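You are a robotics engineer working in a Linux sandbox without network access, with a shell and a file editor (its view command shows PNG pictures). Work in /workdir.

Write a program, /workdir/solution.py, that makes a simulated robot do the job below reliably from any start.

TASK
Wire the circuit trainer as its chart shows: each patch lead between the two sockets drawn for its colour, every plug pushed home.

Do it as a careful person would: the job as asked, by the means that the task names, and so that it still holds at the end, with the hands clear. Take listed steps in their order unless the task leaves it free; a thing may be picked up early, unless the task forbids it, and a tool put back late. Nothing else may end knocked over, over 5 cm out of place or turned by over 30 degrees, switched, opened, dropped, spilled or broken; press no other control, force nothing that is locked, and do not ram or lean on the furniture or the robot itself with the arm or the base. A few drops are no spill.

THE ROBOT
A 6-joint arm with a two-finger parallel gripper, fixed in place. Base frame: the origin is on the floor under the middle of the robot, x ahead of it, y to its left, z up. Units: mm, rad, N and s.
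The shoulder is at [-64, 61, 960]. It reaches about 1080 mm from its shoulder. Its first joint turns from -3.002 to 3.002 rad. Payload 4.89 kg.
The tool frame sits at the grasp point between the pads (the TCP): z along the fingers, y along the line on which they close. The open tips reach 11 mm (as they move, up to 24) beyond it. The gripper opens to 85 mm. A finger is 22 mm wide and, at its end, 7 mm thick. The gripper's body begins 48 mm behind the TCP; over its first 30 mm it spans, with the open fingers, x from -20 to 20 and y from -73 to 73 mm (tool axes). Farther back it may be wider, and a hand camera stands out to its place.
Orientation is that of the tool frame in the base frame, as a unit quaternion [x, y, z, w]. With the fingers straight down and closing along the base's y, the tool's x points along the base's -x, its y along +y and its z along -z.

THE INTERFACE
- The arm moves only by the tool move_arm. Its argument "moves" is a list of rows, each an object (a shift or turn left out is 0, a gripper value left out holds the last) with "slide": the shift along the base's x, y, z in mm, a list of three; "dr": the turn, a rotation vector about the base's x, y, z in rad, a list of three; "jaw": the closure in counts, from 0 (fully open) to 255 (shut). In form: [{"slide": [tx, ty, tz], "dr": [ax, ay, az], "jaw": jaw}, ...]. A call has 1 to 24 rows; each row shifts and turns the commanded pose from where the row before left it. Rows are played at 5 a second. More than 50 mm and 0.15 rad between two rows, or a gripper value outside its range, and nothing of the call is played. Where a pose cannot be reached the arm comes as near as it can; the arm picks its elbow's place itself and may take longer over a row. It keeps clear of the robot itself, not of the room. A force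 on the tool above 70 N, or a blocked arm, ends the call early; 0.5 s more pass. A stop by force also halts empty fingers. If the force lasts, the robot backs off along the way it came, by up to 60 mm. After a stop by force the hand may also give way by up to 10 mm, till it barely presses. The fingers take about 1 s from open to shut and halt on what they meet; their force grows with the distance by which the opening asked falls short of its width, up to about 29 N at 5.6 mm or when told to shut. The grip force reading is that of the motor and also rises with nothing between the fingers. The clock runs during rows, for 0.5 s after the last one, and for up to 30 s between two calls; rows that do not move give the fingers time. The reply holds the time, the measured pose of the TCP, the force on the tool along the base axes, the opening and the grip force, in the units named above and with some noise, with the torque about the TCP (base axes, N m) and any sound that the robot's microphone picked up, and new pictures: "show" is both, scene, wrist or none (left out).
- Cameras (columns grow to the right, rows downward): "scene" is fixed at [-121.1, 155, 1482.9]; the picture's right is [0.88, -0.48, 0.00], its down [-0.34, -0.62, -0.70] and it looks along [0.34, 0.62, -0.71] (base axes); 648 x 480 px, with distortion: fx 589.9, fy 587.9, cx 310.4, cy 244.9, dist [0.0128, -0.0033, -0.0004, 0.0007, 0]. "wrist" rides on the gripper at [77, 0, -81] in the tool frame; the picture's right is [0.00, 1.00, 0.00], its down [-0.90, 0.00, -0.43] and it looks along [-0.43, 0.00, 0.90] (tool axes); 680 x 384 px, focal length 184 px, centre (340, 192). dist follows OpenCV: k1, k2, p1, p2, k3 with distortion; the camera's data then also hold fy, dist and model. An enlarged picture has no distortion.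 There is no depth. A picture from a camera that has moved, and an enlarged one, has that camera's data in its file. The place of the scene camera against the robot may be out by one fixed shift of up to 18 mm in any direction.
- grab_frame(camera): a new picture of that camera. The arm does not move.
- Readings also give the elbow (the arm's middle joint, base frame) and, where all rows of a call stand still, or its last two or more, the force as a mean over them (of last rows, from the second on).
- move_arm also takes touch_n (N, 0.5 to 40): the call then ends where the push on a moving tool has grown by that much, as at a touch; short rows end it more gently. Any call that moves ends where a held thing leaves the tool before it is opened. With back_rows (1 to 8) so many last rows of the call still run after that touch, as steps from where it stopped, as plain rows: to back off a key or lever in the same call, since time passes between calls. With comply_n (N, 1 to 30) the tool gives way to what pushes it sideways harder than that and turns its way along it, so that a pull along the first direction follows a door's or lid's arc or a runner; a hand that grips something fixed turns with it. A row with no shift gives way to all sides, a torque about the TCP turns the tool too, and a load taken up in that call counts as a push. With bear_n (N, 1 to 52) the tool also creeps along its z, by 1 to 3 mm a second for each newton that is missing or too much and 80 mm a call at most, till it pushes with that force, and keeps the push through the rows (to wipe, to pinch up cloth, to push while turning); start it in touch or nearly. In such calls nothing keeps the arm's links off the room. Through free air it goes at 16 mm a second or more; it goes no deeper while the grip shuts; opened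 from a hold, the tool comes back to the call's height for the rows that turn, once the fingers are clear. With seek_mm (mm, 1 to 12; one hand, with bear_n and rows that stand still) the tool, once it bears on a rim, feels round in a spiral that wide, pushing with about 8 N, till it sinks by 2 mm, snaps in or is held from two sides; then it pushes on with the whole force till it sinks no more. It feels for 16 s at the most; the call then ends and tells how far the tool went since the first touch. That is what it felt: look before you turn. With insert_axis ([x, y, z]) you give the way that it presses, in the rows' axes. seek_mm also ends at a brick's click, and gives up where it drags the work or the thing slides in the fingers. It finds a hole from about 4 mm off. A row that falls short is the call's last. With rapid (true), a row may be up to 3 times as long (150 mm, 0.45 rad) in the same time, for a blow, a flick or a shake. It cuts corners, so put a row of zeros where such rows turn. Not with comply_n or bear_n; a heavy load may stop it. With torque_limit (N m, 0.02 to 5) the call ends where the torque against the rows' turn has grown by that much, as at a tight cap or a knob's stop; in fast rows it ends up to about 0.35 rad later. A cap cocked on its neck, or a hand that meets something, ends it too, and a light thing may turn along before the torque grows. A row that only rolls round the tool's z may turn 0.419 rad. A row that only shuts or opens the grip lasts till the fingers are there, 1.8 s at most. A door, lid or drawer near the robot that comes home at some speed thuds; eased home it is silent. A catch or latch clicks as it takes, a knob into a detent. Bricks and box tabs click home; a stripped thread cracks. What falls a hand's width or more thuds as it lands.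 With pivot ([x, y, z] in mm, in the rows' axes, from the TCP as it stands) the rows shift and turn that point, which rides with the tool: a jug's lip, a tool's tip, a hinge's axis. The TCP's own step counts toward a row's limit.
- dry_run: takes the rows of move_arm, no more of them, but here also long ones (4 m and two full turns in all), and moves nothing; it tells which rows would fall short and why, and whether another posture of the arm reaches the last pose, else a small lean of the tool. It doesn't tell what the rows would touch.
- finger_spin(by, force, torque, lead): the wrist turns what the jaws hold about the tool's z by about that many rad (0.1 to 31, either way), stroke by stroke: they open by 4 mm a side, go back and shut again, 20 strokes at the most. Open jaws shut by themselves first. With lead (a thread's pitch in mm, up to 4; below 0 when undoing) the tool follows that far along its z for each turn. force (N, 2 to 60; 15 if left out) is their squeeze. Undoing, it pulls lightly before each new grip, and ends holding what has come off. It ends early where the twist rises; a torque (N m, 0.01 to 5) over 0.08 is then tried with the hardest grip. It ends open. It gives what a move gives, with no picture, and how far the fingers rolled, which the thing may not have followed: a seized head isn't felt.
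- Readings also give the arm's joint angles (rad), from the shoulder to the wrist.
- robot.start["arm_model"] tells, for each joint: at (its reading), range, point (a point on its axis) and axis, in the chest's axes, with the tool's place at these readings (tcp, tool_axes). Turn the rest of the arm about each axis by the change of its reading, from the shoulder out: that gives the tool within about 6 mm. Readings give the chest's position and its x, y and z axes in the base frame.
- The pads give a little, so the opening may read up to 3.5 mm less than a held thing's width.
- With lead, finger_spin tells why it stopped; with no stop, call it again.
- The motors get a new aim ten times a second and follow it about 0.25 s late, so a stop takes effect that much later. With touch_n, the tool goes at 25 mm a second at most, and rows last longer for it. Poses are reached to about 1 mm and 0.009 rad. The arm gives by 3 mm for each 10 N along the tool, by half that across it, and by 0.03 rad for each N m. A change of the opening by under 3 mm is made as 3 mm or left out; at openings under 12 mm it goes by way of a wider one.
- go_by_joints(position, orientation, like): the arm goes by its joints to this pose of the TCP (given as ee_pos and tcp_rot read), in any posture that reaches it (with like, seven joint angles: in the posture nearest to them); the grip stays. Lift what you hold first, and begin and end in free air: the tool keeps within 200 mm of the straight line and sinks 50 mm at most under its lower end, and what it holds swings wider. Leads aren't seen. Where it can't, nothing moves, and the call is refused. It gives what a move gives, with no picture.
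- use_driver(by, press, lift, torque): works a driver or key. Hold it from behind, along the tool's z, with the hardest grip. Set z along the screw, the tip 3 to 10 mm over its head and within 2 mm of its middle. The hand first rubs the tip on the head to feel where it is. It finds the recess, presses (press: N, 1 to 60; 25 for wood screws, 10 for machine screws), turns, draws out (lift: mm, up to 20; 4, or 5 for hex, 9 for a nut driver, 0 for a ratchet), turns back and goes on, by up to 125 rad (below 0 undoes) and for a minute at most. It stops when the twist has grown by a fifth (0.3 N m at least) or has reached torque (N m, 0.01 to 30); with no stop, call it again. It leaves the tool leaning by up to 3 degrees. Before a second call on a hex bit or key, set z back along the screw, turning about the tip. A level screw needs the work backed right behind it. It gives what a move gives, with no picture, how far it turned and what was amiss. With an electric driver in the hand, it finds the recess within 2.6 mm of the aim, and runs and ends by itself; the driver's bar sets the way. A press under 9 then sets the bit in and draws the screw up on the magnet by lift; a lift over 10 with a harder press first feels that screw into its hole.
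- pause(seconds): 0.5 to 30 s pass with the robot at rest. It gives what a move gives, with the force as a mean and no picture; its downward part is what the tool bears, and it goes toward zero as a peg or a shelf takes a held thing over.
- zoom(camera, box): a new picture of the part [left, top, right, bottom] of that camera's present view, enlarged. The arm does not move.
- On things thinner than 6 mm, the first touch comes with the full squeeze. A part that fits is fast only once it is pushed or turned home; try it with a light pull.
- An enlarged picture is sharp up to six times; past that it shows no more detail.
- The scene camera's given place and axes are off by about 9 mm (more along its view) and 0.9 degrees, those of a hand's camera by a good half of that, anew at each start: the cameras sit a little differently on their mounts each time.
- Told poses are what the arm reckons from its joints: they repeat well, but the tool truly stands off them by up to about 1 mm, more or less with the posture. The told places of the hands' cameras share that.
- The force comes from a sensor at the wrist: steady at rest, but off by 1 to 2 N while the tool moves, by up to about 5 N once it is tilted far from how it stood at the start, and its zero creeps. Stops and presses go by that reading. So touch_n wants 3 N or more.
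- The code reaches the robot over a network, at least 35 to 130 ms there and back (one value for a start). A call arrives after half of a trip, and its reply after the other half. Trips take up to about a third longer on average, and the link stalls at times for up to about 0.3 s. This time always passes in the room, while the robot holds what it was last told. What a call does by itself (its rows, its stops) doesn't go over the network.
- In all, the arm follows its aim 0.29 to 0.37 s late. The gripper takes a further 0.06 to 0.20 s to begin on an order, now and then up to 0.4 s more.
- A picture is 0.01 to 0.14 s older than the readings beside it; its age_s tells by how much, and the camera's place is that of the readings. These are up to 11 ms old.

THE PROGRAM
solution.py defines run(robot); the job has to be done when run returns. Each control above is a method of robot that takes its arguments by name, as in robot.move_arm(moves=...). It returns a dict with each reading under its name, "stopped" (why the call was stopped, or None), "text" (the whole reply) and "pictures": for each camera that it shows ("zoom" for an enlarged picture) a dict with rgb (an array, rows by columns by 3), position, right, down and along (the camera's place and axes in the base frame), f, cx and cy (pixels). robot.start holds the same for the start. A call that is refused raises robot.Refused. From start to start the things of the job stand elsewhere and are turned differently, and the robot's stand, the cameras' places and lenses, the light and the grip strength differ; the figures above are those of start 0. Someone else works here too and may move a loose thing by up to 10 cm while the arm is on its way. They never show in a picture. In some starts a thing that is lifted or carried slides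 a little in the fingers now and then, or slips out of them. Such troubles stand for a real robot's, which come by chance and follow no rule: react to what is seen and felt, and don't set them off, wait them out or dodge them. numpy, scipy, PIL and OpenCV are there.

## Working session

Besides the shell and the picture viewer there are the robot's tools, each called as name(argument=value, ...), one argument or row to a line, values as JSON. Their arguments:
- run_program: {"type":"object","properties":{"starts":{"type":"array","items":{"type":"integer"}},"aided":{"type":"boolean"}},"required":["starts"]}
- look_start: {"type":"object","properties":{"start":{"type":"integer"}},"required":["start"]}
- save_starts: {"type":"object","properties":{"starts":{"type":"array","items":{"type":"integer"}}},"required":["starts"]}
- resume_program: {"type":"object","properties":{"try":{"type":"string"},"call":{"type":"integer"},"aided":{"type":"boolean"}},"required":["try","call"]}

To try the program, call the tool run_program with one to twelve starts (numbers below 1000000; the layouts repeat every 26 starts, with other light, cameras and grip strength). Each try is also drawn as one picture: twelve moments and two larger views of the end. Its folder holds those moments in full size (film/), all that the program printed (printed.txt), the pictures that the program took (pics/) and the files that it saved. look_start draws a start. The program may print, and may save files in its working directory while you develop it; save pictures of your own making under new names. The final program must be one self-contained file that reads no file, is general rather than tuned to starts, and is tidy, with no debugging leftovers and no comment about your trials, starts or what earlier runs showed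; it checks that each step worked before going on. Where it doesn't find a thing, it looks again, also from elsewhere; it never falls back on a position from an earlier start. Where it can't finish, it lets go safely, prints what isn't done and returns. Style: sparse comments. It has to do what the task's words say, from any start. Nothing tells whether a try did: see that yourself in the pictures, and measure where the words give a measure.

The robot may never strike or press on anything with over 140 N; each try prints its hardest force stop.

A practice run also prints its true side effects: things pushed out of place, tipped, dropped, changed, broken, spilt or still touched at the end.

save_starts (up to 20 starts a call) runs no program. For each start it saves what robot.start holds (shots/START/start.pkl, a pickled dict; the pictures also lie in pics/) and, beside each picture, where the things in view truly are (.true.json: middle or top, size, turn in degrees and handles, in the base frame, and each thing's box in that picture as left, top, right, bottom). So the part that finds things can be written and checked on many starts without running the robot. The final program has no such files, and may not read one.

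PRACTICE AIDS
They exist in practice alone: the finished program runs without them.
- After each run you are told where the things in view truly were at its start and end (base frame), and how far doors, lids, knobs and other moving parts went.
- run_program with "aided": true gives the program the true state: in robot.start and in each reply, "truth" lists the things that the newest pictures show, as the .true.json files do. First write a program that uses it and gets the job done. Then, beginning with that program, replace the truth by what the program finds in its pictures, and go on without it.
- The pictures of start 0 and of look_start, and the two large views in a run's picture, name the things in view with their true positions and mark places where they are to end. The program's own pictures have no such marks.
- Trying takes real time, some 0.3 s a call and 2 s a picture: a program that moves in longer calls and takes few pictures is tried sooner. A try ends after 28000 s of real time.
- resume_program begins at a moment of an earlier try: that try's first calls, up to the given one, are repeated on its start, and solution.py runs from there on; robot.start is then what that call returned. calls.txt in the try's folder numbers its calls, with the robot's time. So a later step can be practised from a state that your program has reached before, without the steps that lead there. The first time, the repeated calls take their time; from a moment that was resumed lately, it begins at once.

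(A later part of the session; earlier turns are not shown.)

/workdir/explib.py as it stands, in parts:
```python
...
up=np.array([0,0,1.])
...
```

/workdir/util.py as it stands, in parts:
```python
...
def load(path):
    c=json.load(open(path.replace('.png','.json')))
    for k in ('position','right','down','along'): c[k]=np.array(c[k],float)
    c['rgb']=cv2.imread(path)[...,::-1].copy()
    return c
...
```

View /workdir/view/a.png

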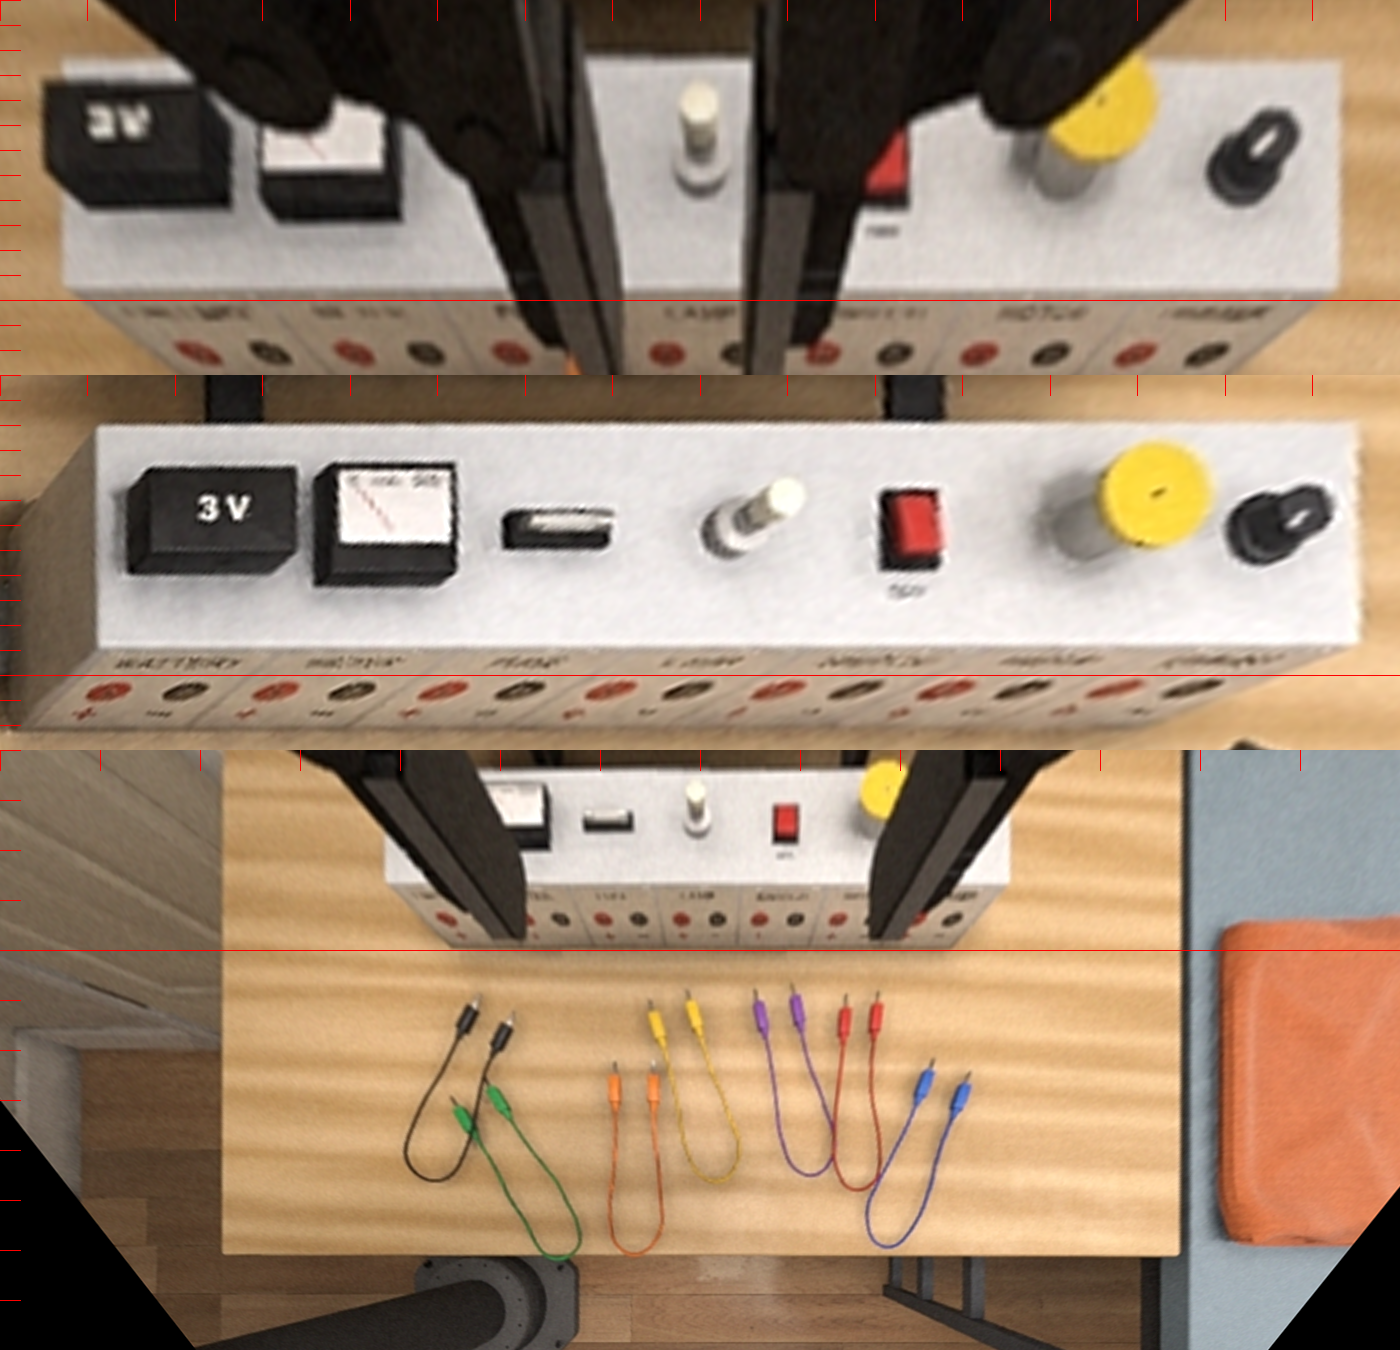

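```bash
mkdir -p /workdir/src; cd /workdir; cat > src/10_base.py <<'EOF'
"""Wire the circuit trainer as its chart shows.

Work is done in the bench frame: origin on the table under the middle of the socket row,
x into the trainer's front, y to the left, z up. A heading of 0 points at the trainer.
"""
from dataclasses import dataclass

import cv2
import numpy as np
from scipy.optimize import least_squares, linear_sum_assignment
from scipy.spatial.transform import Rotation

COLOURS = ("red", "orange", "yellow", "green", "blue", "purple", "black")
PARTS = ("BATTERY", "METER", "FUSE", "LAMP", "SWITCH", "MOTOR", "DIMMER")

# Sizes in mm.
USUAL_TABLE = 740.0
SOCKET_Z = 40.5
SOCKETS = np.array([[0.0, 70.0 * (3 - i // 2) + 16.0 - 32.0 * (i % 2), SOCKET_Z] for i in range(14)])
TRAINER_TOP = 75.0
BODY, HALF, PIN, BOOT = 13.0, 5.5, 15.0, 9.0  # plug: half length, half width, pin and boot lengths
TIPS = 24.0  # nearly shut finger tips beyond the TCP

X, Y, Z = np.eye(3)
FINGERS_DOWN = np.diag([-1.0, 1.0, -1.0])


class Trouble(Exception):
    """A step did not work."""


def wrap(angle):
    return (angle + np.pi) % (2 * np.pi) - np.pi


def turn(axis, angle):
    return Rotation.from_rotvec(axis * angle).as_matrix()


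def ahead(heading):
    return np.array([np.cos(heading), np.sin(heading), 0.0])


def socket_name(index):
    return PARTS[index // 2] + "+-"[index % 2]


@dataclass
class Frame:
    origin: np.ndarray
    yaw: float

    def to_base(self, points):
        return self.origin + np.asarray(points) @ turn(Z, self.yaw).T

    def from_base(self, points):
        return (np.asarray(points) - self.origin) @ turn(Z, self.yaw)


BASE = Frame(np.zeros(3), 0.0)


class View:
    """A picture with its camera placed in a frame; mount corrects the told camera pose."""

    def __init__(self, picture, frame=BASE, mount=np.zeros(6)):
        self.picture = picture
        self.rgb = picture["rgb"]
        axes = np.column_stack([picture[k] for k in ("right", "down", "along")])
        self.position = frame.from_base(picture["position"] + axes @ mount[:3])
        self.axes = turn(Z, -frame.yaw) @ axes @ Rotation.from_rotvec(mount[3:]).as_matrix()
        self.focal = np.array([picture["f"], picture.get("fy", picture["f"])])
        self.centre = np.array([picture["cx"], picture["cy"]]) - 0.5

    def project(self, points):
        local = (np.asarray(points) - self.position) @ self.axes
        return self.centre + self.focal * local[..., :2] / np.maximum(local[..., 2:], 1e-3)

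    def at_height(self, pixel, z):
        ray = self.axes @ np.append((np.asarray(pixel) - self.centre) / self.focal, 1.0)
        return self.position + ray * (z - self.position[2]) / ray[2]

    def sample(self, image, points):
        """Values of an image at a 2D array of points; 0 outside the picture."""
        pixels = np.clip(self.project(points), -99, 9999).astype(np.float32)
        return cv2.remap(image, pixels[..., 0], pixels[..., 1], cv2.INTER_LINEAR)


def grid(origin, across, down, columns, rows):
    return origin + np.asarray(columns)[None, :, None] * across + np.asarray(rows)[:, None, None] * down
EOF
cat > src/20_trainer.py <<'EOF'


# ---------------------------------------------------------------- trainer and chart

def tone_maps(rgb):
    """Rough maps of pale, dark, yellow, red and wooden areas."""
    hue, sat, val = cv2.split(cv2.cvtColor(rgb.astype(np.float32) / 255, cv2.COLOR_RGB2HSV))
    val /= np.percentile(val, 90)
    maps = dict(pale=(sat < 0.25) & (val > 0.55), dark=val < 0.4,
                yellow=(hue > 41) & (hue < 68) & (sat > 0.6) & (val > 0.5),
                red=((hue < 14) | (hue > 340)) & (sat > 0.5),
                wood=(hue > 18) & (hue < 52) & (sat > 0.3))
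    return {k: m.astype(np.float32) for k, m in maps.items()}


def find_trainer(view):
    """Rough bench frame from the look of the trainer's top, with a score from 0 to 1."""
    top = TRAINER_TOP
    disc = np.array([50.0, -140.0, top + 31])
    row = np.linspace(-235, 235, 12)
    marks = [("pale", [[12, y, top] for y in row]),
             ("pale", [[x, y, top] for x in (30, 55, 80) for y in (35, -35, -240)]),
             ("dark", [[x, y, top + 18] for x in (40, 60) for y in (190, 230)]),
             ("dark", [[50, -210, top + 8]]),
             ("red", [[50, -70, top + 8]]),
             ("yellow", [disc + 10 * ahead(a) for a in np.arange(6)]),
             ("wood", [[-30, y, 0] for y in row])]
    maps = {k: cv2.GaussianBlur(m, (0, 0), 1.5) for k, m in tone_maps(view.rgb).items()}

    def best_of(poses):
        cos, sin = np.cos(poses[:, 3:]), np.sin(poses[:, 3:])
        score = 0
        for tone, points in marks:
            x, y, z = (np.array(points, float) - disc).T
            placed = poses[:, None, :3] + np.stack([cos * x - sin * y, sin * x + cos * y, z + 0 * cos], -1)
            score = score + view.sample(maps[tone], placed).mean(1) / len(marks)
        return score.max(), poses[score.argmax()]

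    blobs = cv2.morphologyEx((maps["yellow"] > 0.5).astype(np.uint8), cv2.MORPH_OPEN, np.ones((3, 3)))
    steps = np.array([[x, y, 0, a] for x in range(-8, 9, 4) for y in range(-8, 9, 4)
                      for a in np.arange(-np.pi, np.pi, 0.02)])
    found = [best_of(steps + np.append(view.at_height(seed, USUAL_TABLE + disc[2]), 0))
             for seed in cv2.connectedComponentsWithStats(blobs)[3][1:]]
    if not found:
        return 0.0, None
    score, pose = max(found, key=lambda f: f[0])
    return score, Frame(pose[:3] - turn(Z, pose[3]) @ disc, pose[3])


def find_sockets(view):
    """Pixels of the printed socket discs, by socket number."""
    step = 0.25
    ys, zs = np.arange(-310, 310, step), np.arange(-15, 100, step)
    face = view.sample(view.rgb, grid(0.0, Y, Z, ys, zs)).astype(np.float32)
    green = cv2.GaussianBlur(face[..., 1], (0, 0), 1.5)
    paper = cv2.morphologyEx(green, cv2.MORPH_CLOSE, np.ones((101, 101)))
    discs = []
    for outline in cv2.findContours((green < 0.62 * paper).astype(np.uint8), cv2.RETR_LIST,
                                    cv2.CHAIN_APPROX_NONE)[0]:
        m = cv2.moments(outline)
        radius = cv2.minEnclosingCircle(outline)[1]
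        if 110 < m["m00"] * step ** 2 < 300 and m["m00"] > 0.72 * np.pi * radius ** 2:
            u, v = m["m10"] / m["m00"], m["m01"] / m["m00"]
            r, g, _ = face[int(v), max(int(u) - 24, 0):int(u) + 25].mean(0)
            discs.append((ys[0] + u * step, zs[0] + v * step, r < 1.7 * g))
    if len(discs) < 4:
        return {}
    y, z, black = np.array(discs).T
    line = np.polyval(np.polyfit(y, z, 1, w=np.abs(z - np.median(z)) < 15), y)
    unlike = (black[:, None] != np.arange(14) % 2) | (np.abs(z - line) > 3)[:, None]
    tries = [np.abs(y[:, None] - SOCKETS[:, 1] * scale - shift) + 99 * unlike
             for scale in np.arange(0.88, 1.12, 0.01) for shift in range(-32, 33, 2)]
    gaps = min(tries, key=lambda g: np.minimum(g.min(1), 5).sum())
    return {int(g.argmin()): view.project([0, y[k], z[k]]) for k, g in enumerate(gaps) if g.min() < 4}


def calibrate(sightings, bench, mount):
    """Fit the bench frame and the hand camera's mounting error to the sockets seen."""

    def misses(p):
        frame = Frame(p[:3], p[3])
        return np.concatenate([(View(picture, frame, p[4:]).project(SOCKETS[list(seen)])
                                - list(seen.values())).ravel() * 184 / picture["f"]
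                               for picture, seen in sightings])

    def residuals(p):
        return np.concatenate([misses(p) / 0.25, p[4:7] / 4, p[7:] / 0.007])

    p = least_squares(residuals, np.r_[bench.origin, bench.yaw, mount], loss="soft_l1",
                      x_scale=[1, 1, 1, 0.003, 1, 1, 1, 0.003, 0.003, 0.003]).x
    return Frame(p[:3], p[3]), p[4:], np.median(np.abs(misses(p)))
EOF
cat > t_find.py <<'EOF'
import pickle,time,json
exec(open('src/10_base.py').read()+open('src/20_trainer.py').read())
L=[]
for i in range(26):
    d=pickle.load(open(f'shots/{i}/start.pkl','rb'))
    t=time.time()
    s,f=find_trainer(View(d['pictures']['scene']))
    t=time.time()-t
    s2,f2=find_trainer(View(d['pictures']['wrist']))
    tr=json.load(open(f'shots/{i}/pics/000_scene.true.json'))['things']
    P=f.from_base([q['centre'] for q in tr if 'plug' in q['name']])
    print(i,round(t,1),round(s,2),f.origin.round(),round(np.degrees(f.yaw)),'| wrist',round(s2,2),None if f2 is None else (f2.origin-f.origin).round(),'robot',f.from_base([0,0,0])[:2].round(),'tcp',f.from_base(d['ee_pos']).round(),'plugs x',P[:,0].min().round(),P[:,0].max().round(),'y',P[:,1].min().round(),P[:,1].max().round())
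    v=View(d['pictures']['scene'],f)
    L.append(v.sample(v.rgb,grid(0.,-Y,-X,np.arange(-560,560,3),np.arange(-30,420,3))))
L+=[0*L[0]]*4
cv2.imwrite('view/a.png',np.vstack([np.hstack(L[k:k+5]) for k in range(0,30,5)])[...,::-1])
EOF
python3 t_find.py
```

```text
0 0.1 0.98 [ 72. 794. 740.] 134 | wrist 0.82 [6. 2. 0.] robot [-521.  603.] tcp [-276.  163.  332.] plugs x -169.0 -60.0 y -258.0 235.0
1 0.1 0.99 [ 49. 740. 740.] 135 | wrist 0.0 None robot [-488.  559.] tcp [ 62. 452. 369.] plugs x -92.0 -26.0 y -258.0 291.0
2 0.1 0.98 [545. 567. 740.] 90 | wrist 0.59 [ 49. 213.   0.] robot [-563.  549.] tcp [-65. 480. 329.] plugs x -83.0 -45.0 y -284.0 239.0
3 0.1 0.96 [ 47. 745. 740.] 134 | wrist 0.47 [-96.  26.   0.] robot [-504.  551.] tcp [-142.  255.  288.] plugs x -163.0 -58.0 y -245.0 242.0
4 0.1 0.95 [132. 758. 740.] 134 | wrist 0.76 [-15. -10.   0.] robot [-454.  621.] tcp [-306.  142.  296.] plugs x -140.0 -23.0 y -245.0 262.0
5 0.1 0.98 [584. 506. 740.] 89 | wrist 0.82 [-21.  -2.   0.] robot [-513.  578.] tcp [-455.   25.  311.] plugs x -142.0 -54.0 y -261.0 283.0
6 0.1 0.95 [ 87. 801. 740.] 135 | wrist 0.58 [-91.  47.   0.] robot [-504.  629.] tcp [-91. 267. 351.] plugs x -138.0 -46.0 y -262.0 310.0
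7 0.1 0.98 [175. 746. 740.] 135 | wrist 0.94 [ 2. 10.  0.] robot [-403.  652.] tcp [-139.  266.  369.] plugs x -143.0 -38.0 y -278.0 301.0
8 0.1 0.99 [144. 785. 740.] 136 | wrist 0.98 [8. 7. 0.] robot [-439.  667.] tcp [-119.  183.  323.] plugs x -119.0 -42.0 y -274.0 254.0
9 0.1 0.97 [621. 575. 740.] 90 | wrist 0.74 [-10.  27.   0.] robot [-570.  625.] tcp [-480.   26.  297.] plugs x -120.0 -34.0 y -191.0 287.0
10 0.1 0.99 [ 98. 763. 740.] 134 | wrist 0.95 [  5. -17.   0.] robot [-481.  600.] tcp [-143.  216.  352.] plugs x -153.0 -45.0 y -250.0 308.0
11 0.1 1.0 [ 76. 808. 740.] 134 | wrist 0.76 [ -9. -23.   0.] robot [-528.  616.] tcp [-417.  188.  389.] plugs x -133.0 -93.0 y -237.0 282.0
12 0.1 0.98 [114. 739. 740.] 134 | wrist 0.79 [4. 6. 0.] robot [-453.  595.] tcp [-253.   70.  340.] plugs x -147.0 -31.0 y -257.0 272.0
13 0.1 0.99 [ 42. 771. 740.] 135 | wrist 0.57 [-85. 116.   0.] robot [-514.  576.] tcp [ -1. 449. 301.] plugs x -167.0 -48.0 y -226.0 269.0
14 0.1 1.0 [ 97. 794. 740.] 134 | wrist 0.79 [-32. -21.   0.] robot [-503.  621.] tcp [-10. 351. 316.] plugs x -65.0 -20.0 y -243.0 330.0
15 0.1 0.99 [113. 768. 740.] 135 | wrist 0.82 [  2. -18.   0.] robot [-462.  624.] tcp [-290.  192.  322.] plugs x -153.0 -53.0 y -230.0 266.0
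16 0.1 0.99 [104. 766. 740.] 135 | wrist 0.79 [13. -2.  0.] robot [-467.  616.] tcp [ 17. 340. 328.] plugs x -113.0 -54.0 y -268.0 290.0
17 0.1 0.99 [490. 541. 740.] 89 | wrist 0.81 [25. 30.  0.] robot [-547.  483.] tcp [-362.  -46.  324.] plugs x -109.0 -18.0 y -324.0 230.0
18 0.1 0.99 [ 36. 761. 740.] 133 | wrist 0.0 None robot [-534.  543.] tcp [-525.  -31.  315.] plugs x -119.0 -39.0 y -291.0 305.0
19 0.1 0.91 [130. 770. 740.] 135 | wrist 0.55 [-79. 135.   0.] robot [-451.  638.] tcp [ 43. 536. 324.] plugs x -57.0 15.0 y -255.0 329.0
20 0.1 0.99 [ 73. 779. 740.] 135 | wrist 0.83 [-8.  8.  0.] robot [-498.  604.] tcp [-213.  121.  390.] plugs x -129.0 -47.0 y -269.0 257.0
21 0.1 1.0 [561. 579. 740.] 89 | wrist 0.91 [  1. -26.   0.] robot [-586.  553.] tcp [-332.  157.  349.] plugs x -136.0 -25.0 y -314.0 275.0
22 0.0 0.98 [156. 786. 740.] 135 | wrist 0.94 [-20. -10.  -0.] robot [-444.  667.] tcp [-55. 361. 351.] plugs x -115.0 -41.0 y -282.0 312.0
23 0.1 0.96 [ 570. -481.  740.] -47 | wrist 0.89 [-10. -29.   0.] robot [-740.  -90.] tcp [-219. -311.  393.] plugs x -134.0 -3.0 y -281.0 276.0
24 0.1 0.98 [ 54. 738. 740.] 136 | wrist 0.0 None robot [-471.  571.] tcp [ 73. 436. 326.] plugs x -116.0 44.0 y -272.0 328.0
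25 0.1 0.98 [609. 591. 740.] 89 | wrist 0.52 [-128.  305.    0.] robot [-598.  601.] tcp [-282.  185.  334.] plugs x -163.0 -79.0 y -287.0 282.0
```

View /workdir/view/a.png

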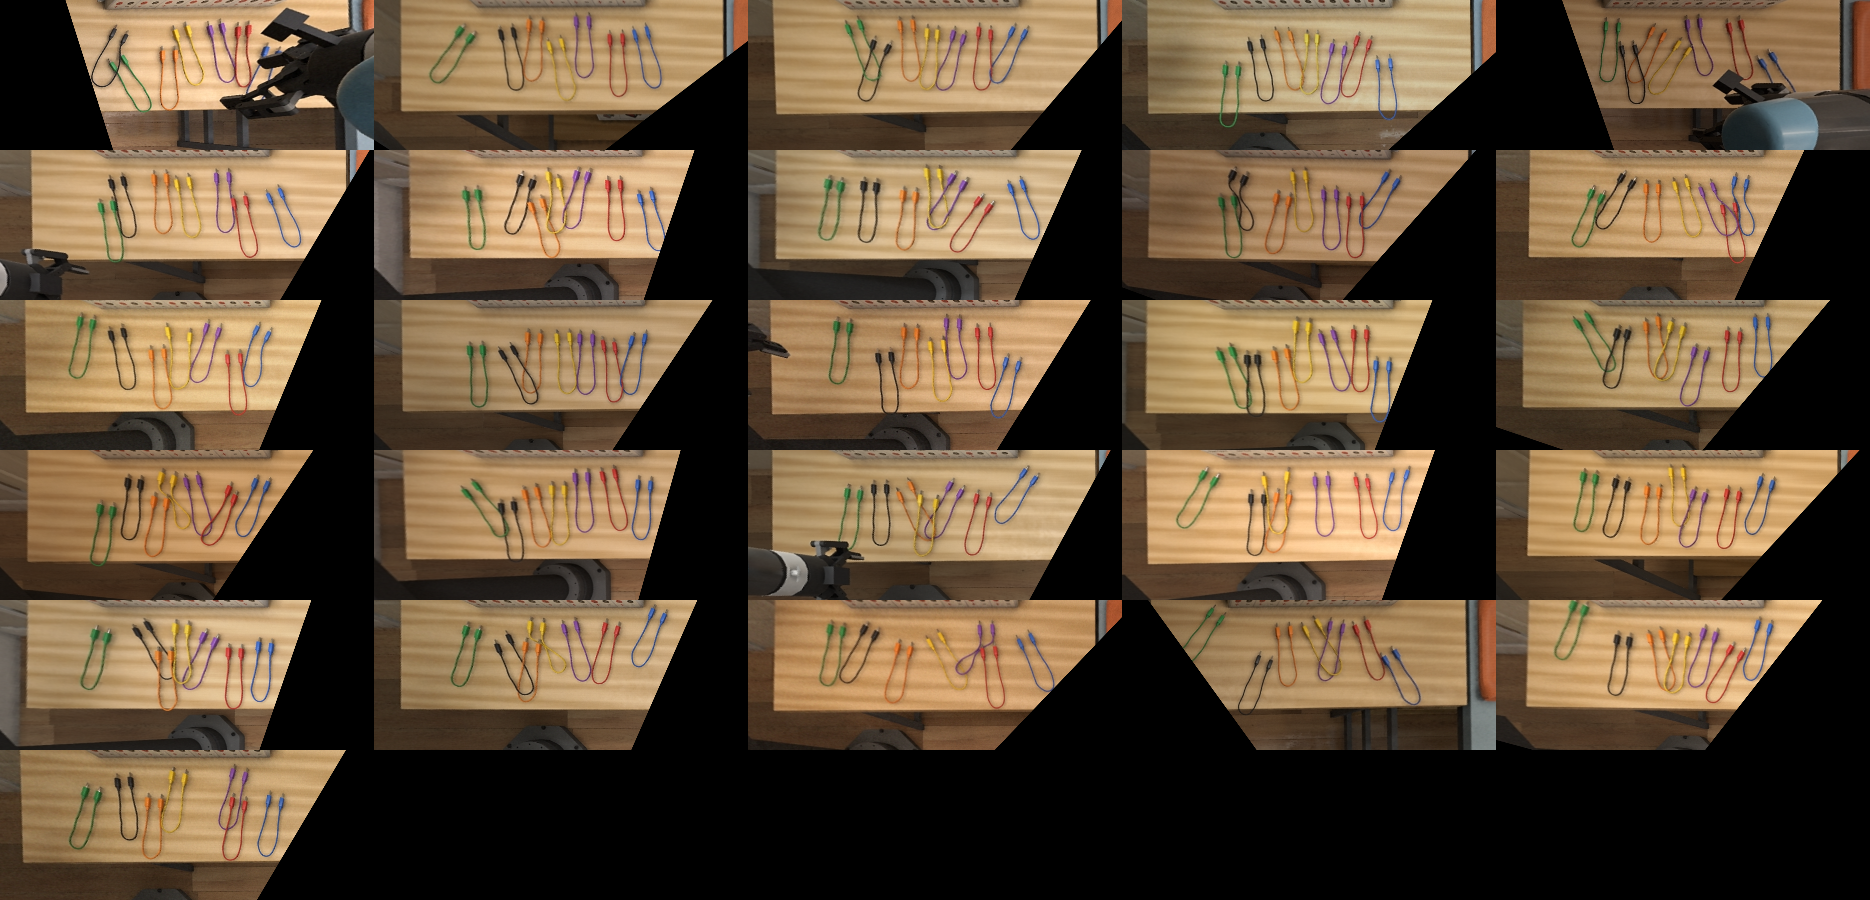

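```bash
cd /workdir; cat > t_reach.py <<'EOF'
import pickle,time,json
exec(open('src/10_base.py').read()+open('src/20_trainer.py').read())
for i in range(26):
    d=pickle.load(open(f'shots/{i}/start.pkl','rb'))
    s,f=find_trainer(View(d['pictures']['scene']))
    tr=json.load(open(f'shots/{i}/pics/000_scene.true.json'))['things']
    j1=np.array(d['arm_model']['point'][0])
    S=f.to_base(SOCKETS-X*15)
    D=np.linalg.norm((S-j1)[:,:2],axis=1)
    P=np.array([q['centre'] for q in tr if 'plug' in q['name']])
    DP=np.linalg.norm((P-j1)[:,:2],axis=1)
    az=np.degrees(wrap(np.arctan2(*(S[13]-j1)[1::-1])-f.yaw))
    print(i,j1,'sockets',D[[0,11,12,13]].round(),'az',az.round(),'plugs',np.sort(DP)[[0,-3,-2,-1]].round(),d['joint angles'])
EOF
python3 t_reach.py
```

```text
0 [60.  0.  0.] sockets [641. 901. 932. 958.] az -55.0 plugs [510. 887. 897. 922.] [1.115, -0.035, 0.0, 1.787, 1.754, 1.571, 1.115]
1 [60.  0.  0.] sockets [592. 847. 878. 904.] az -55.0 plugs [530. 840. 876. 912.] [2.023, 0.211, 0.0, 1.421, 1.634, 1.571, 2.023]
2 [60.  0.  0.] sockets [608. 847. 876. 901.] az -53.0 plugs [564. 826. 884. 911.] [1.288, -0.01, 0.0, 1.772, 1.761, 1.571, 1.288]
3 [60.  0.  0.] sockets [601. 850. 880. 905.] az -54.0 plugs [468. 820. 832. 855.] [1.494, -0.044, 0.0, 1.911, 1.868, 1.569, 1.494]
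4 [60.  0.  0.] sockets [595. 877. 909. 936.] az -59.0 plugs [558. 867. 867. 905.] [0.892, -0.051, 0.0, 1.897, 1.845, 1.571, 0.892]
5 [60.  0.  0.] sockets [576. 837. 868. 895.] az -56.0 plugs [438. 781. 846. 883.] [-0.171, -0.009, 0.0, 1.815, 1.808, 1.571, -0.171]
6 [60.  0.  0.] sockets [642. 913. 945. 971.] az -57.0 plugs [525. 890. 920. 956.] [1.503, 0.12, 0.0, 1.574, 1.696, 1.571, 1.499]
7 [60.  0.  0.] sockets [576. 878. 912. 940.] az -63.0 plugs [488. 847. 925. 963.] [1.22, -0.117, 0.0, 1.768, 1.651, 1.571, 1.22]
8 [60.  0.  0.] sockets [615. 910. 943. 971.] az -61.0 plugs [520. 873. 970. 991.] [1.258, 0.169, 0.0, 1.592, 1.761, 1.571, 1.26]
9 [60.  0.  0.] sockets [651. 911. 941. 967.] az -55.0 plugs [575. 852. 897. 922.] [-0.073, 0.122, 0.0, 1.716, 1.836, 1.573, -0.073]
10 [60.  0.  0.] sockets [606. 876. 907. 933.] az -57.0 plugs [539. 813. 897. 919.] [1.342, 0.009, 0.0, 1.693, 1.705, 1.571, 1.344]
11 [60.  0.  0.] sockets [654. 916. 946. 972.] az -55.0 plugs [524. 849. 903. 939.] [0.819, -0.237, 0.0, 1.813, 1.573, 1.571, 0.819]
12 [60.  0.  0.] sockets [580. 855. 887. 914.] az -58.0 plugs [542. 852. 853. 880.] [0.981, 0.082, 0.0, 1.646, 1.728, 1.571, 0.981]
13 [60.  0.  0.] sockets [623. 877. 907. 933.] az -55.0 plugs [497. 821. 845. 854.] [1.965, 0.155, 0.0, 1.663, 1.819, 1.571, 1.965]
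14 [60.  0.  0.] sockets [636. 906. 937. 963.] az -57.0 plugs [563. 879. 941. 975.] [1.703, 0.194, 0.0, 1.581, 1.775, 1.571, 1.703]
15 [60.  0.  0.] sockets [605. 886. 918. 945.] az -59.0 plugs [477. 812. 889. 916.] [0.986, -0.141, 0.0, 1.908, 1.766, 1.571, 0.986]
16 [60.  0.  0.] sockets [605. 882. 913. 941.] az -58.0 plugs [491. 865. 910. 942.] [1.705, 0.176, 0.0, 1.569, 1.745, 1.571, 1.705]
17 [60.  0.  0.] sockets [567. 786. 814. 839.] az -51.0 plugs [508. 757. 890. 903.] [0.094, 0.003, 0.0, 1.77, 1.773, 1.571, 0.094]
18 [60.  0.  0.] sockets [623. 862. 891. 916.] az -52.0 plugs [552. 844. 914. 955.] [0.586, 0.079, 0.0, 1.714, 1.792, 1.571, 0.586]
19 [60.  0.  0.] sockets [605. 891. 923. 951.] az -60.0 plugs [564. 867. 947. 972.] [1.997, 0.091, 0.0, 1.681, 1.773, 1.571, 1.995]
20 [60.  0.  0.] sockets [623. 889. 920. 947.] az -56.0 plugs [567. 852. 907. 938.] [1.18, 0.094, 0.0, 1.504, 1.599, 1.571, 1.18]
21 [60.  0.  0.] sockets [630. 864. 893. 918.] az -52.0 plugs [546. 838. 954. 974.] [0.309, -0.215, 0.0, 1.899, 1.686, 1.571, 0.311]
22 [60.  0.  0.] sockets [617. 912. 944. 972.] az -61.0 plugs [543. 885. 959. 997.] [1.541, -0.002, 0.0, 1.705, 1.702, 1.571, 1.541]
23 [60.  0.  0.] sockets [736. 693. 700. 707.] az -15.0 plugs [601. 688. 736. 767.] [-1.574, 0.094, 0.0, 1.497, 1.59, 1.571, -1.574]
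24 [60.  0.  0.] sockets [584. 848. 879. 906.] az -57.0 plugs [593. 820. 908. 933.] [1.993, 0.22, 0.0, 1.522, 1.745, 1.573, 1.993]
25 [60.  0.  0.] sockets [662. 909. 938. 963.] az -53.0 plugs [536. 842. 911. 940.] [0.424, -0.068, 0.0, 1.813, 1.744, 1.567, 0.433]
```

```bash
cd /workdir; cat > src/40_arm.py <<'EOF'


# ---------------------------------------------------------------- arm

def attitude(heading, tilt):
    """Tool axes for fingers that point down and lean forward by tilt; the camera is behind them."""
    return turn(Z, heading) @ FINGERS_DOWN @ turn(Y, -tilt)


class Arm:
    """Moves and pictures in the bench frame."""

    def __init__(self, robot):
        self.robot = robot
        self.reply = robot.start
        self.frame = BASE
        self.mount = np.zeros(6)
        self.aim = np.array(self.reply["ee_pos"])
        self.aim_axes = Rotation.from_quat(self.reply["tcp_rot"]).as_matrix()
        joints = self.reply["joint angles"]
        self.spin, self.tilt = joints[0] - joints[-1], 0.0
        self.told_camera = View(robot.start["pictures"]["wrist"], BASE)
        self.told_camera.position = (self.told_camera.position - self.aim) @ self.aim_axes
        self.told_camera.axes = self.aim_axes.T @ self.told_camera.axes

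        model = robot.start["arm_model"]
        waist, shoulder, _, elbow, wrist, _, flange = np.array(model["point"])
        side = np.array(model["axis"][1])
        links = np.array([elbow - shoulder, wrist - elbow, flange - wrist])
        upper, fore, _ = np.linalg.norm(links - np.outer(links @ side, side), axis=1)
        self.waist = waist + self.reply["chest position"]
        self.span = upper + fore
        self.side_offset = (flange - waist) @ side
        self.wrist_link = np.linalg.norm(np.cross(np.cross(side, model["axis"][6]), side) * 0
                                         + np.cross(side, model["axis"][6]) * (links[2] @ np.cross(side, model["axis"][6])))
        self.tool_length = (model["tcp"] - wrist) @ model["axis"][6]

    @property
    def position(self):
        return self.frame.from_base(self.reply["ee_pos"])

    @property
    def target(self):
        return self.frame.from_base(self.aim)

    @property
    def axes(self):
        return turn(Z, -self.frame.yaw) @ Rotation.from_quat(self.reply["tcp_rot"]).as_matrix()

    @property
    def heading(self):
        return wrap(self.spin - self.frame.yaw)

    @property
    def width(self):
        return self.reply["width"]

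    @property
    def force(self):
        return np.array(self.reply.get("mean force", self.reply["force"])) @ turn(Z, self.frame.yaw)

    def posture(self, position, heading, tilt):
        """Spare reach in mm, and the angles of the first and the last joint."""
        tool = attitude(heading + self.frame.yaw, tilt)
        centre = self.frame.to_base(position) - self.tool_length * tool[:, 2] - self.waist
        first = np.arctan2(centre[1], centre[0]) - np.arcsin(min(1, self.side_offset / np.hypot(*centre[:2])))
        side = ahead(first + np.pi / 2)
        link = np.cross(tool[:, 2], side)
        link /= np.linalg.norm(link)
        spare = self.span - np.linalg.norm(centre - self.side_offset * side - self.wrist_link * link)
        return spare, first, np.arctan2(-link @ tool[:, 1], -link @ tool[:, 0])

    def go(self, *waypoints, heading=None, tilt=None, opening=None, step=40.0, rest=0, **options):
        """Move through waypoints, turning on the way to the last; True if something stopped it."""
        points = [self.aim] + [self.frame.to_base(p) for p in waypoints or [self.target]]
        tilt = self.tilt if tilt is None else tilt
        spin = self.spin
        if heading is not None:
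            _, first, last = self.posture(self.frame.from_base(points[-1]), heading, tilt)
            spin = first - last + wrap(heading + self.frame.yaw - first + last)
        rows, axes = [], self.aim_axes
        for k, (start, end) in enumerate(zip(points, points[1:]), 2):
            change = np.array([spin - self.spin, tilt - self.tilt]) * (k == len(points))
            count = int(max(np.linalg.norm(end - start) / step, np.linalg.norm(change) / 0.125)) + 1
            for share in np.arange(1, count + 1) / count:
                new = attitude(*([self.spin, self.tilt] + share * change)) if change.any() else axes
                rows.append({"slide": ((end - start) / count).tolist(),
                             "dr": Rotation.from_matrix(new @ axes.T).as_rotvec().tolist()})
                axes = new
        if opening is not None:
            rows[0]["jaw"] = int(np.clip(255 * (85.3 - opening) / 85.3, 0, 255))
        rows += [{"slide": [0, 0, 0]}] * rest
        for k in range(0, len(rows), 24):
            self.reply = self.robot.move_arm(moves=rows[k:k + 24], **options)
            if self.reply["stopped"]:
                break
        self.aim, self.aim_axes, self.spin, self.tilt = points[-1], axes, spin, tilt
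        return bool(self.reply["stopped"])

    def look(self, points=None):
        """A hand camera picture, enlarged to just take in the given points."""
        if points is None:
            return View(self.robot.grab_frame(camera="wrist")["pictures"]["wrist"], self.frame, self.mount)
        camera = self.told_camera
        shift = camera.axes @ self.mount[:3]
        pixels = camera.project((np.asarray(points) - self.position) @ self.axes - shift)
        size = np.array(camera.rgb.shape[1::-1])
        low, high = np.clip(pixels.min(0), 0, size), np.clip(pixels.max(0), 0, size)
        box = size * np.clip(((high - low) / size).max(), 1 / 6, 1)
        corner = np.clip((low + high - box) / 2, 0, size - box)
        reply = self.robot.zoom(camera="wrist", box=[int(v) for v in (*corner, *(corner + box))])
        return View(reply["pictures"]["zoom"], self.frame, self.mount)
EOF
python3 - <<'EOF'
import re
s=open('/workdir/src/40_arm.py').read()
a=s.index("        self.wrist_link = np.linalg.norm(np.cross(np.cross")
b=s.index("        self.tool_length")
s=s[:a]+'        self.wrist_link = links[2] @ np.cross(model["axis"][6], side)\n'+s[b:]
open('/workdir/src/40_arm.py','w').write(s)
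EOF
cat > t_arm.py <<'EOF'
import pickle
exec(open('src/10_base.py').read()+open('src/20_trainer.py').read()+open('src/40_arm.py').read())
class R: pass
for i in (0,8,22,23,25):
    R.start=pickle.load(open(f'shots/{i}/start.pkl','rb'))
    a=Arm(R)
    print(i,a.span,a.side_offset,a.wrist_link,a.tool_length,a.waist,a.spin,a.posture(a.position,0,0),R.start['joint angles'])
    s,a.frame=find_trainer(View(R.start['pictures']['scene']))
    if i==0:
        print(a.posture(a.frame.from_base([233.9,883.9,799.7]),np.radians(135)-a.frame.yaw,0.3),'exp 1.152 -1.192; elbow .768 ->',817-np.sqrt(425**2+392**2+2*425*392*np.cos(.768)))
        print(a.posture(a.frame.from_base([163.4,715.6,940]),np.radians(135)-a.frame.yaw,0.8),'exp .995 -1.283')
    for t in (0,.2,.3,.4,.5,.6,.7):
        print(t,[round(a.posture(SOCKETS[k]-X*15-attitude(0,t)[:,2]*19,0,t)[0]) for k in (10,11,12,13)],[round(a.posture([-50,-290,25],h,t)[0]) for h in (0.5,0,-0.5)])
EOF
python3 t_arm.py
```

```text
0 817.0326529008697 134.04196000000002 99.99999345700004 242.07406000000003 [ 5.99e+01 -1.00e-01  9.60e+02] 0.0 (np.float64(304.20872545978307), np.float64(1.1155792770382706), np.float64(-1.1155792770382709)) [1.115, -0.035, 0.0, 1.787, 1.754, 1.571, 1.115]
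(np.float64(61.369312565500195), np.float64(1.1516476369075048), np.float64(1.1890091791748743)) exp 1.152 -1.192; elbow .768 -> 59.39834945229484
(np.float64(279.1224693890383), np.float64(0.9933793249655798), np.float64(1.2766806716930246)) exp .995 -1.283
0 [47, 21, -9, -35] [-68, -68, -68]
0.2 [79, 53, 21, -6] [-67, -43, -27]
0.3 [95, 68, 36, 8] [-67, -32, -8]
0.4 [109, 82, 49, 21] [-68, -22, 10]
0.5 [122, 94, 61, 32] [-70, -13, 25]
0.6 [133, 105, 71, 43] [-72, -4, 39]
0.7 [143, 114, 81, 52] [-74, 2, 49]
8 817.0756712561632 133.98044 99.95300400000002 242.12682 [ 60.1   0.  960. ] -0.0020000000000000018 (np.float64(244.98376312107348), np.float64(1.2590167092499795), np.float64(-1.2590167092499795)) [1.258, 0.169, 0.0, 1.592, 1.761, 1.571, 1.26]
0 [40, 12, -21, -49] [-88, -88, -88]
0.2 [67, 39, 5, -24] [-92, -68, -49]
0.3 [80, 51, 17, -12] [-95, -58, -31]
0.4 [92, 63, 28, -2] [-98, -50, -15]
0.5 [102, 73, 38, 8] [-102, -43, 0]
0.6 [112, 82, 46, 16] [-106, -36, 12]
0.7 [120, 90, 54, 23] [-111, -31, 22]
22 817.0593429610215 134.00268 99.94235767800001 242.10487999999998 [ 60.    0.  959.9] 0.0 (np.float64(278.92400450284447), np.float64(1.541980334283414), np.float64(-1.541980334283414)) [1.541, -0.002, 0.0, 1.705, 1.702, 1.571, 1.541]
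0 [38, 11, -22, -50] [-89, -89, -89]
0.2 [66, 38, 4, -25] [-92, -68, -50]
0.3 [79, 50, 16, -13] [-95, -59, -32]
0.4 [91, 62, 27, -3] [-98, -51, -16]
0.5 [101, 72, 37, 7] [-102, -43, -1]
0.6 [111, 81, 46, 16] [-107, -37, 12]
0.7 [119, 89, 53, 23] [-112, -31, 22]
23 816.9474218324501 134.00272 99.98462400000004 242.03539999999998 [5.990e+01 1.000e-01 9.599e+02] 0.0 (np.float64(217.7064920036097), np.float64(-1.5734333925417912), np.float64(1.5734333925417912)) [-1.574, 0.094, 0.0, 1.497, 1.59, 1.571, -1.574]
0 [236, 231, 224, 217] [234, 234, 234]
0.2 [289, 284, 277, 268] [266, 280, 282]
0.3 [314, 309, 301, 293] [280, 301, 304]
0.4 [337, 332, 324, 315] [294, 320, 324]
0.5 [358, 353, 344, 335] [306, 337, 340]
0.6 [375, 370, 362, 353] [316, 352, 354]
0.7 [390, 385, 376, 367] [324, 363, 365]
25 816.9825309978394 134.41092000000003 100.03880787599998 242.57076 [ 5.990e+01 -1.000e-01  9.598e+02] -0.009000000000000008 (np.float64(312.5235089626956), np.float64(0.4253431125569423), np.float64(-0.42534311255694224)) [0.424, -0.068, 0.0, 1.813, 1.744, 1.567, 0.433]
0 [39, 14, -16, -41] [-71, -71, -71]
0.2 [73, 48, 17, -9] [-68, -45, -28]
0.3 [89, 63, 32, 5] [-67, -33, -9]
0.4 [104, 78, 46, 19] [-67, -21, 9]
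0.5 [118, 91, 59, 31] [-67, -12, 25]
0.6 [130, 103, 70, 42] [-69, -3, 38]
0.7 [140, 113, 80, 52] [-70, 4, 49]
```

```bash
cd /workdir; python3 - <<'EOF'
s=open('/workdir/src/40_arm.py').read()
s=s.replace('''def attitude(heading, tilt):
    """Tool axes for fingers that point down and lean forward by tilt; the camera is behind them."""
    return turn(Z, heading) @ FINGERS_DOWN @ turn(Y, -tilt)''','''def attitude(heading, tilt=0.0, roll=0.0):
    """Tool axes: fingers down, forward by tilt and to the left by roll, the camera behind them."""
    return turn(Z, heading) @ turn(X, roll) @ FINGERS_DOWN @ turn(Y, -tilt)''')
s=s.replace("self.spin, self.tilt = joints[0] - joints[-1], 0.0","self.angles = np.array([joints[0] - joints[-1], 0.0, 0.0])")
s=s.replace("return wrap(self.spin - self.frame.yaw)","return wrap(self.angles[0] - self.frame.yaw)")
s=s.replace("def posture(self, position, heading, tilt):","def posture(self, position, heading, tilt=0.0, roll=0.0):")
s=s.replace("tool = attitude(heading + self.frame.yaw, tilt)","tool = attitude(heading + self.frame.yaw, tilt, roll)")
s=s.replace("np.arctan2(-link @ tool[:, 1], -link @ tool[:, 0])","np.arctan2(link @ tool[:, 1], -link @ tool[:, 0])")
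a=s.index("    def go("); b=s.index("        if opening is not None")
s=s[:a]+'''    def go(self, *waypoints, angles=None, opening=None, step=40.0, rest=0, **options):
        """Move through waypoints, turning on the way to the last; True if something stopped it."""
        points = [self.aim] + [self.frame.to_base(p) for p in waypoints or [self.target]]
        total = np.zeros(3)
        if angles is not None:
            _, first, last = self.posture(self.frame.from_base(points[-1]), *angles)
            total = np.array(angles, float) - self.angles
            total[0] = first - last + wrap(angles[0] + self.frame.yaw - first + last) - self.angles[0]
        rows, axes = [], self.aim_axes
        for k, (start, end) in enumerate(zip(points, points[1:]), 2):
            change = total * (k == len(points))
            count = int(max(np.linalg.norm(end - start) / step, np.linalg.norm(change) / 0.125)) + 1
            for share in np.arange(1, count + 1) / count:
                new = attitude(*(self.angles + share * change)) if change.any() else axes
                rows.append({"slide": ((end - start) / count).tolist(),
                             "dr": Rotation.from_matrix(new @ axes.T).as_rotvec().tolist()})
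                axes = new
'''+s[b:]
s=s.replace("self.aim, self.aim_axes, self.spin, self.tilt = points[-1], axes, spin, tilt","self.aim, self.aim_axes, self.angles = points[-1], axes, self.angles + total")
open('/workdir/src/40_arm.py','w').write(s)
EOF
cat > exp1.py <<'EOF'

import pickle
def run(robot):
    arm=Arm(robot)
    score,bench=find_trainer(View(robot.start['pictures']['scene']))
    arm.frame=bench
    sight=[]; keep={}
    for k,(p,ang) in enumerate([((-150,0,260),(0,0.6,0)),((-100,130,150),(-0.6,0.6,0)),((-60,130,100),(0,0.5,0)),((-100,-90,150),(0.5,0.7,0)),((-60,-110,100),(0,0.5,-0.3)),((-100,0,130),(0,0.7,0.4))]):
        arm.go(p,angles=ang,opening=85,rest=1)
        v=arm.look()
        seen=find_sockets(v)
        print(k,len(seen),(arm.position-p).round(1),arm.posture(p,*ang),arm.reply['joint angles'])
        if len(seen)>=4:
            sight.append((v.picture,seen))
            arm.frame,arm.mount,e=calibrate(sight,arm.frame,arm.mount)
            print('  ',arm.frame.origin.round(1),round(arm.frame.yaw,4),arm.mount.round(4),round(e,3))
    arm.go((-70,0,460),angles=(0,0.85,0),rest=1)
    keep['chart0']=arm.look().picture
    keep['chart']=arm.look([[x,y,z] for x,z in ((110,100),(230,450)) for y in (-300,300)]).picture
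    arm.go((-160,0,280),angles=(0,0.0,0),rest=1)
    keep['all']=arm.look().picture
    keep['left']=arm.look([[x,y,0] for x in (-330,20) for y in (-30,450)]).picture
    keep['right']=arm.look([[x,y,0] for x in (-330,20) for y in (30,-450)]).picture
    arm.go((-50,0,100),angles=(0,0.0,0),opening=22,rest=1)
    keep['low']=arm.look().picture
    keep['lowz']=arm.look([[x,y,0] for x in (-180,-30) for y in (-100,100)]).picture
    arm.go((-50,180,100),angles=(0,0.3,0),opening=22,rest=1)
    keep['lowz2']=arm.look([[x,y,0] for x in (-180,-30) for y in (80,280)]).picture
    arm.go((-70,-150,100),angles=(0,0.3,0),opening=22,rest=1)
    keep['lowz3']=arm.look([[x,y,0] for x in (-180,-30) for y in (-100,-280)]).picture
    pickle.dump(dict(keep=keep,frame=(arm.frame.origin,arm.frame.yaw),mount=arm.mount,sight=sight),open('data.pkl','wb'))
EOF
cat src/10_base.py src/20_trainer.py src/40_arm.py exp1.py > solution.py
```

```text
(no output)
```

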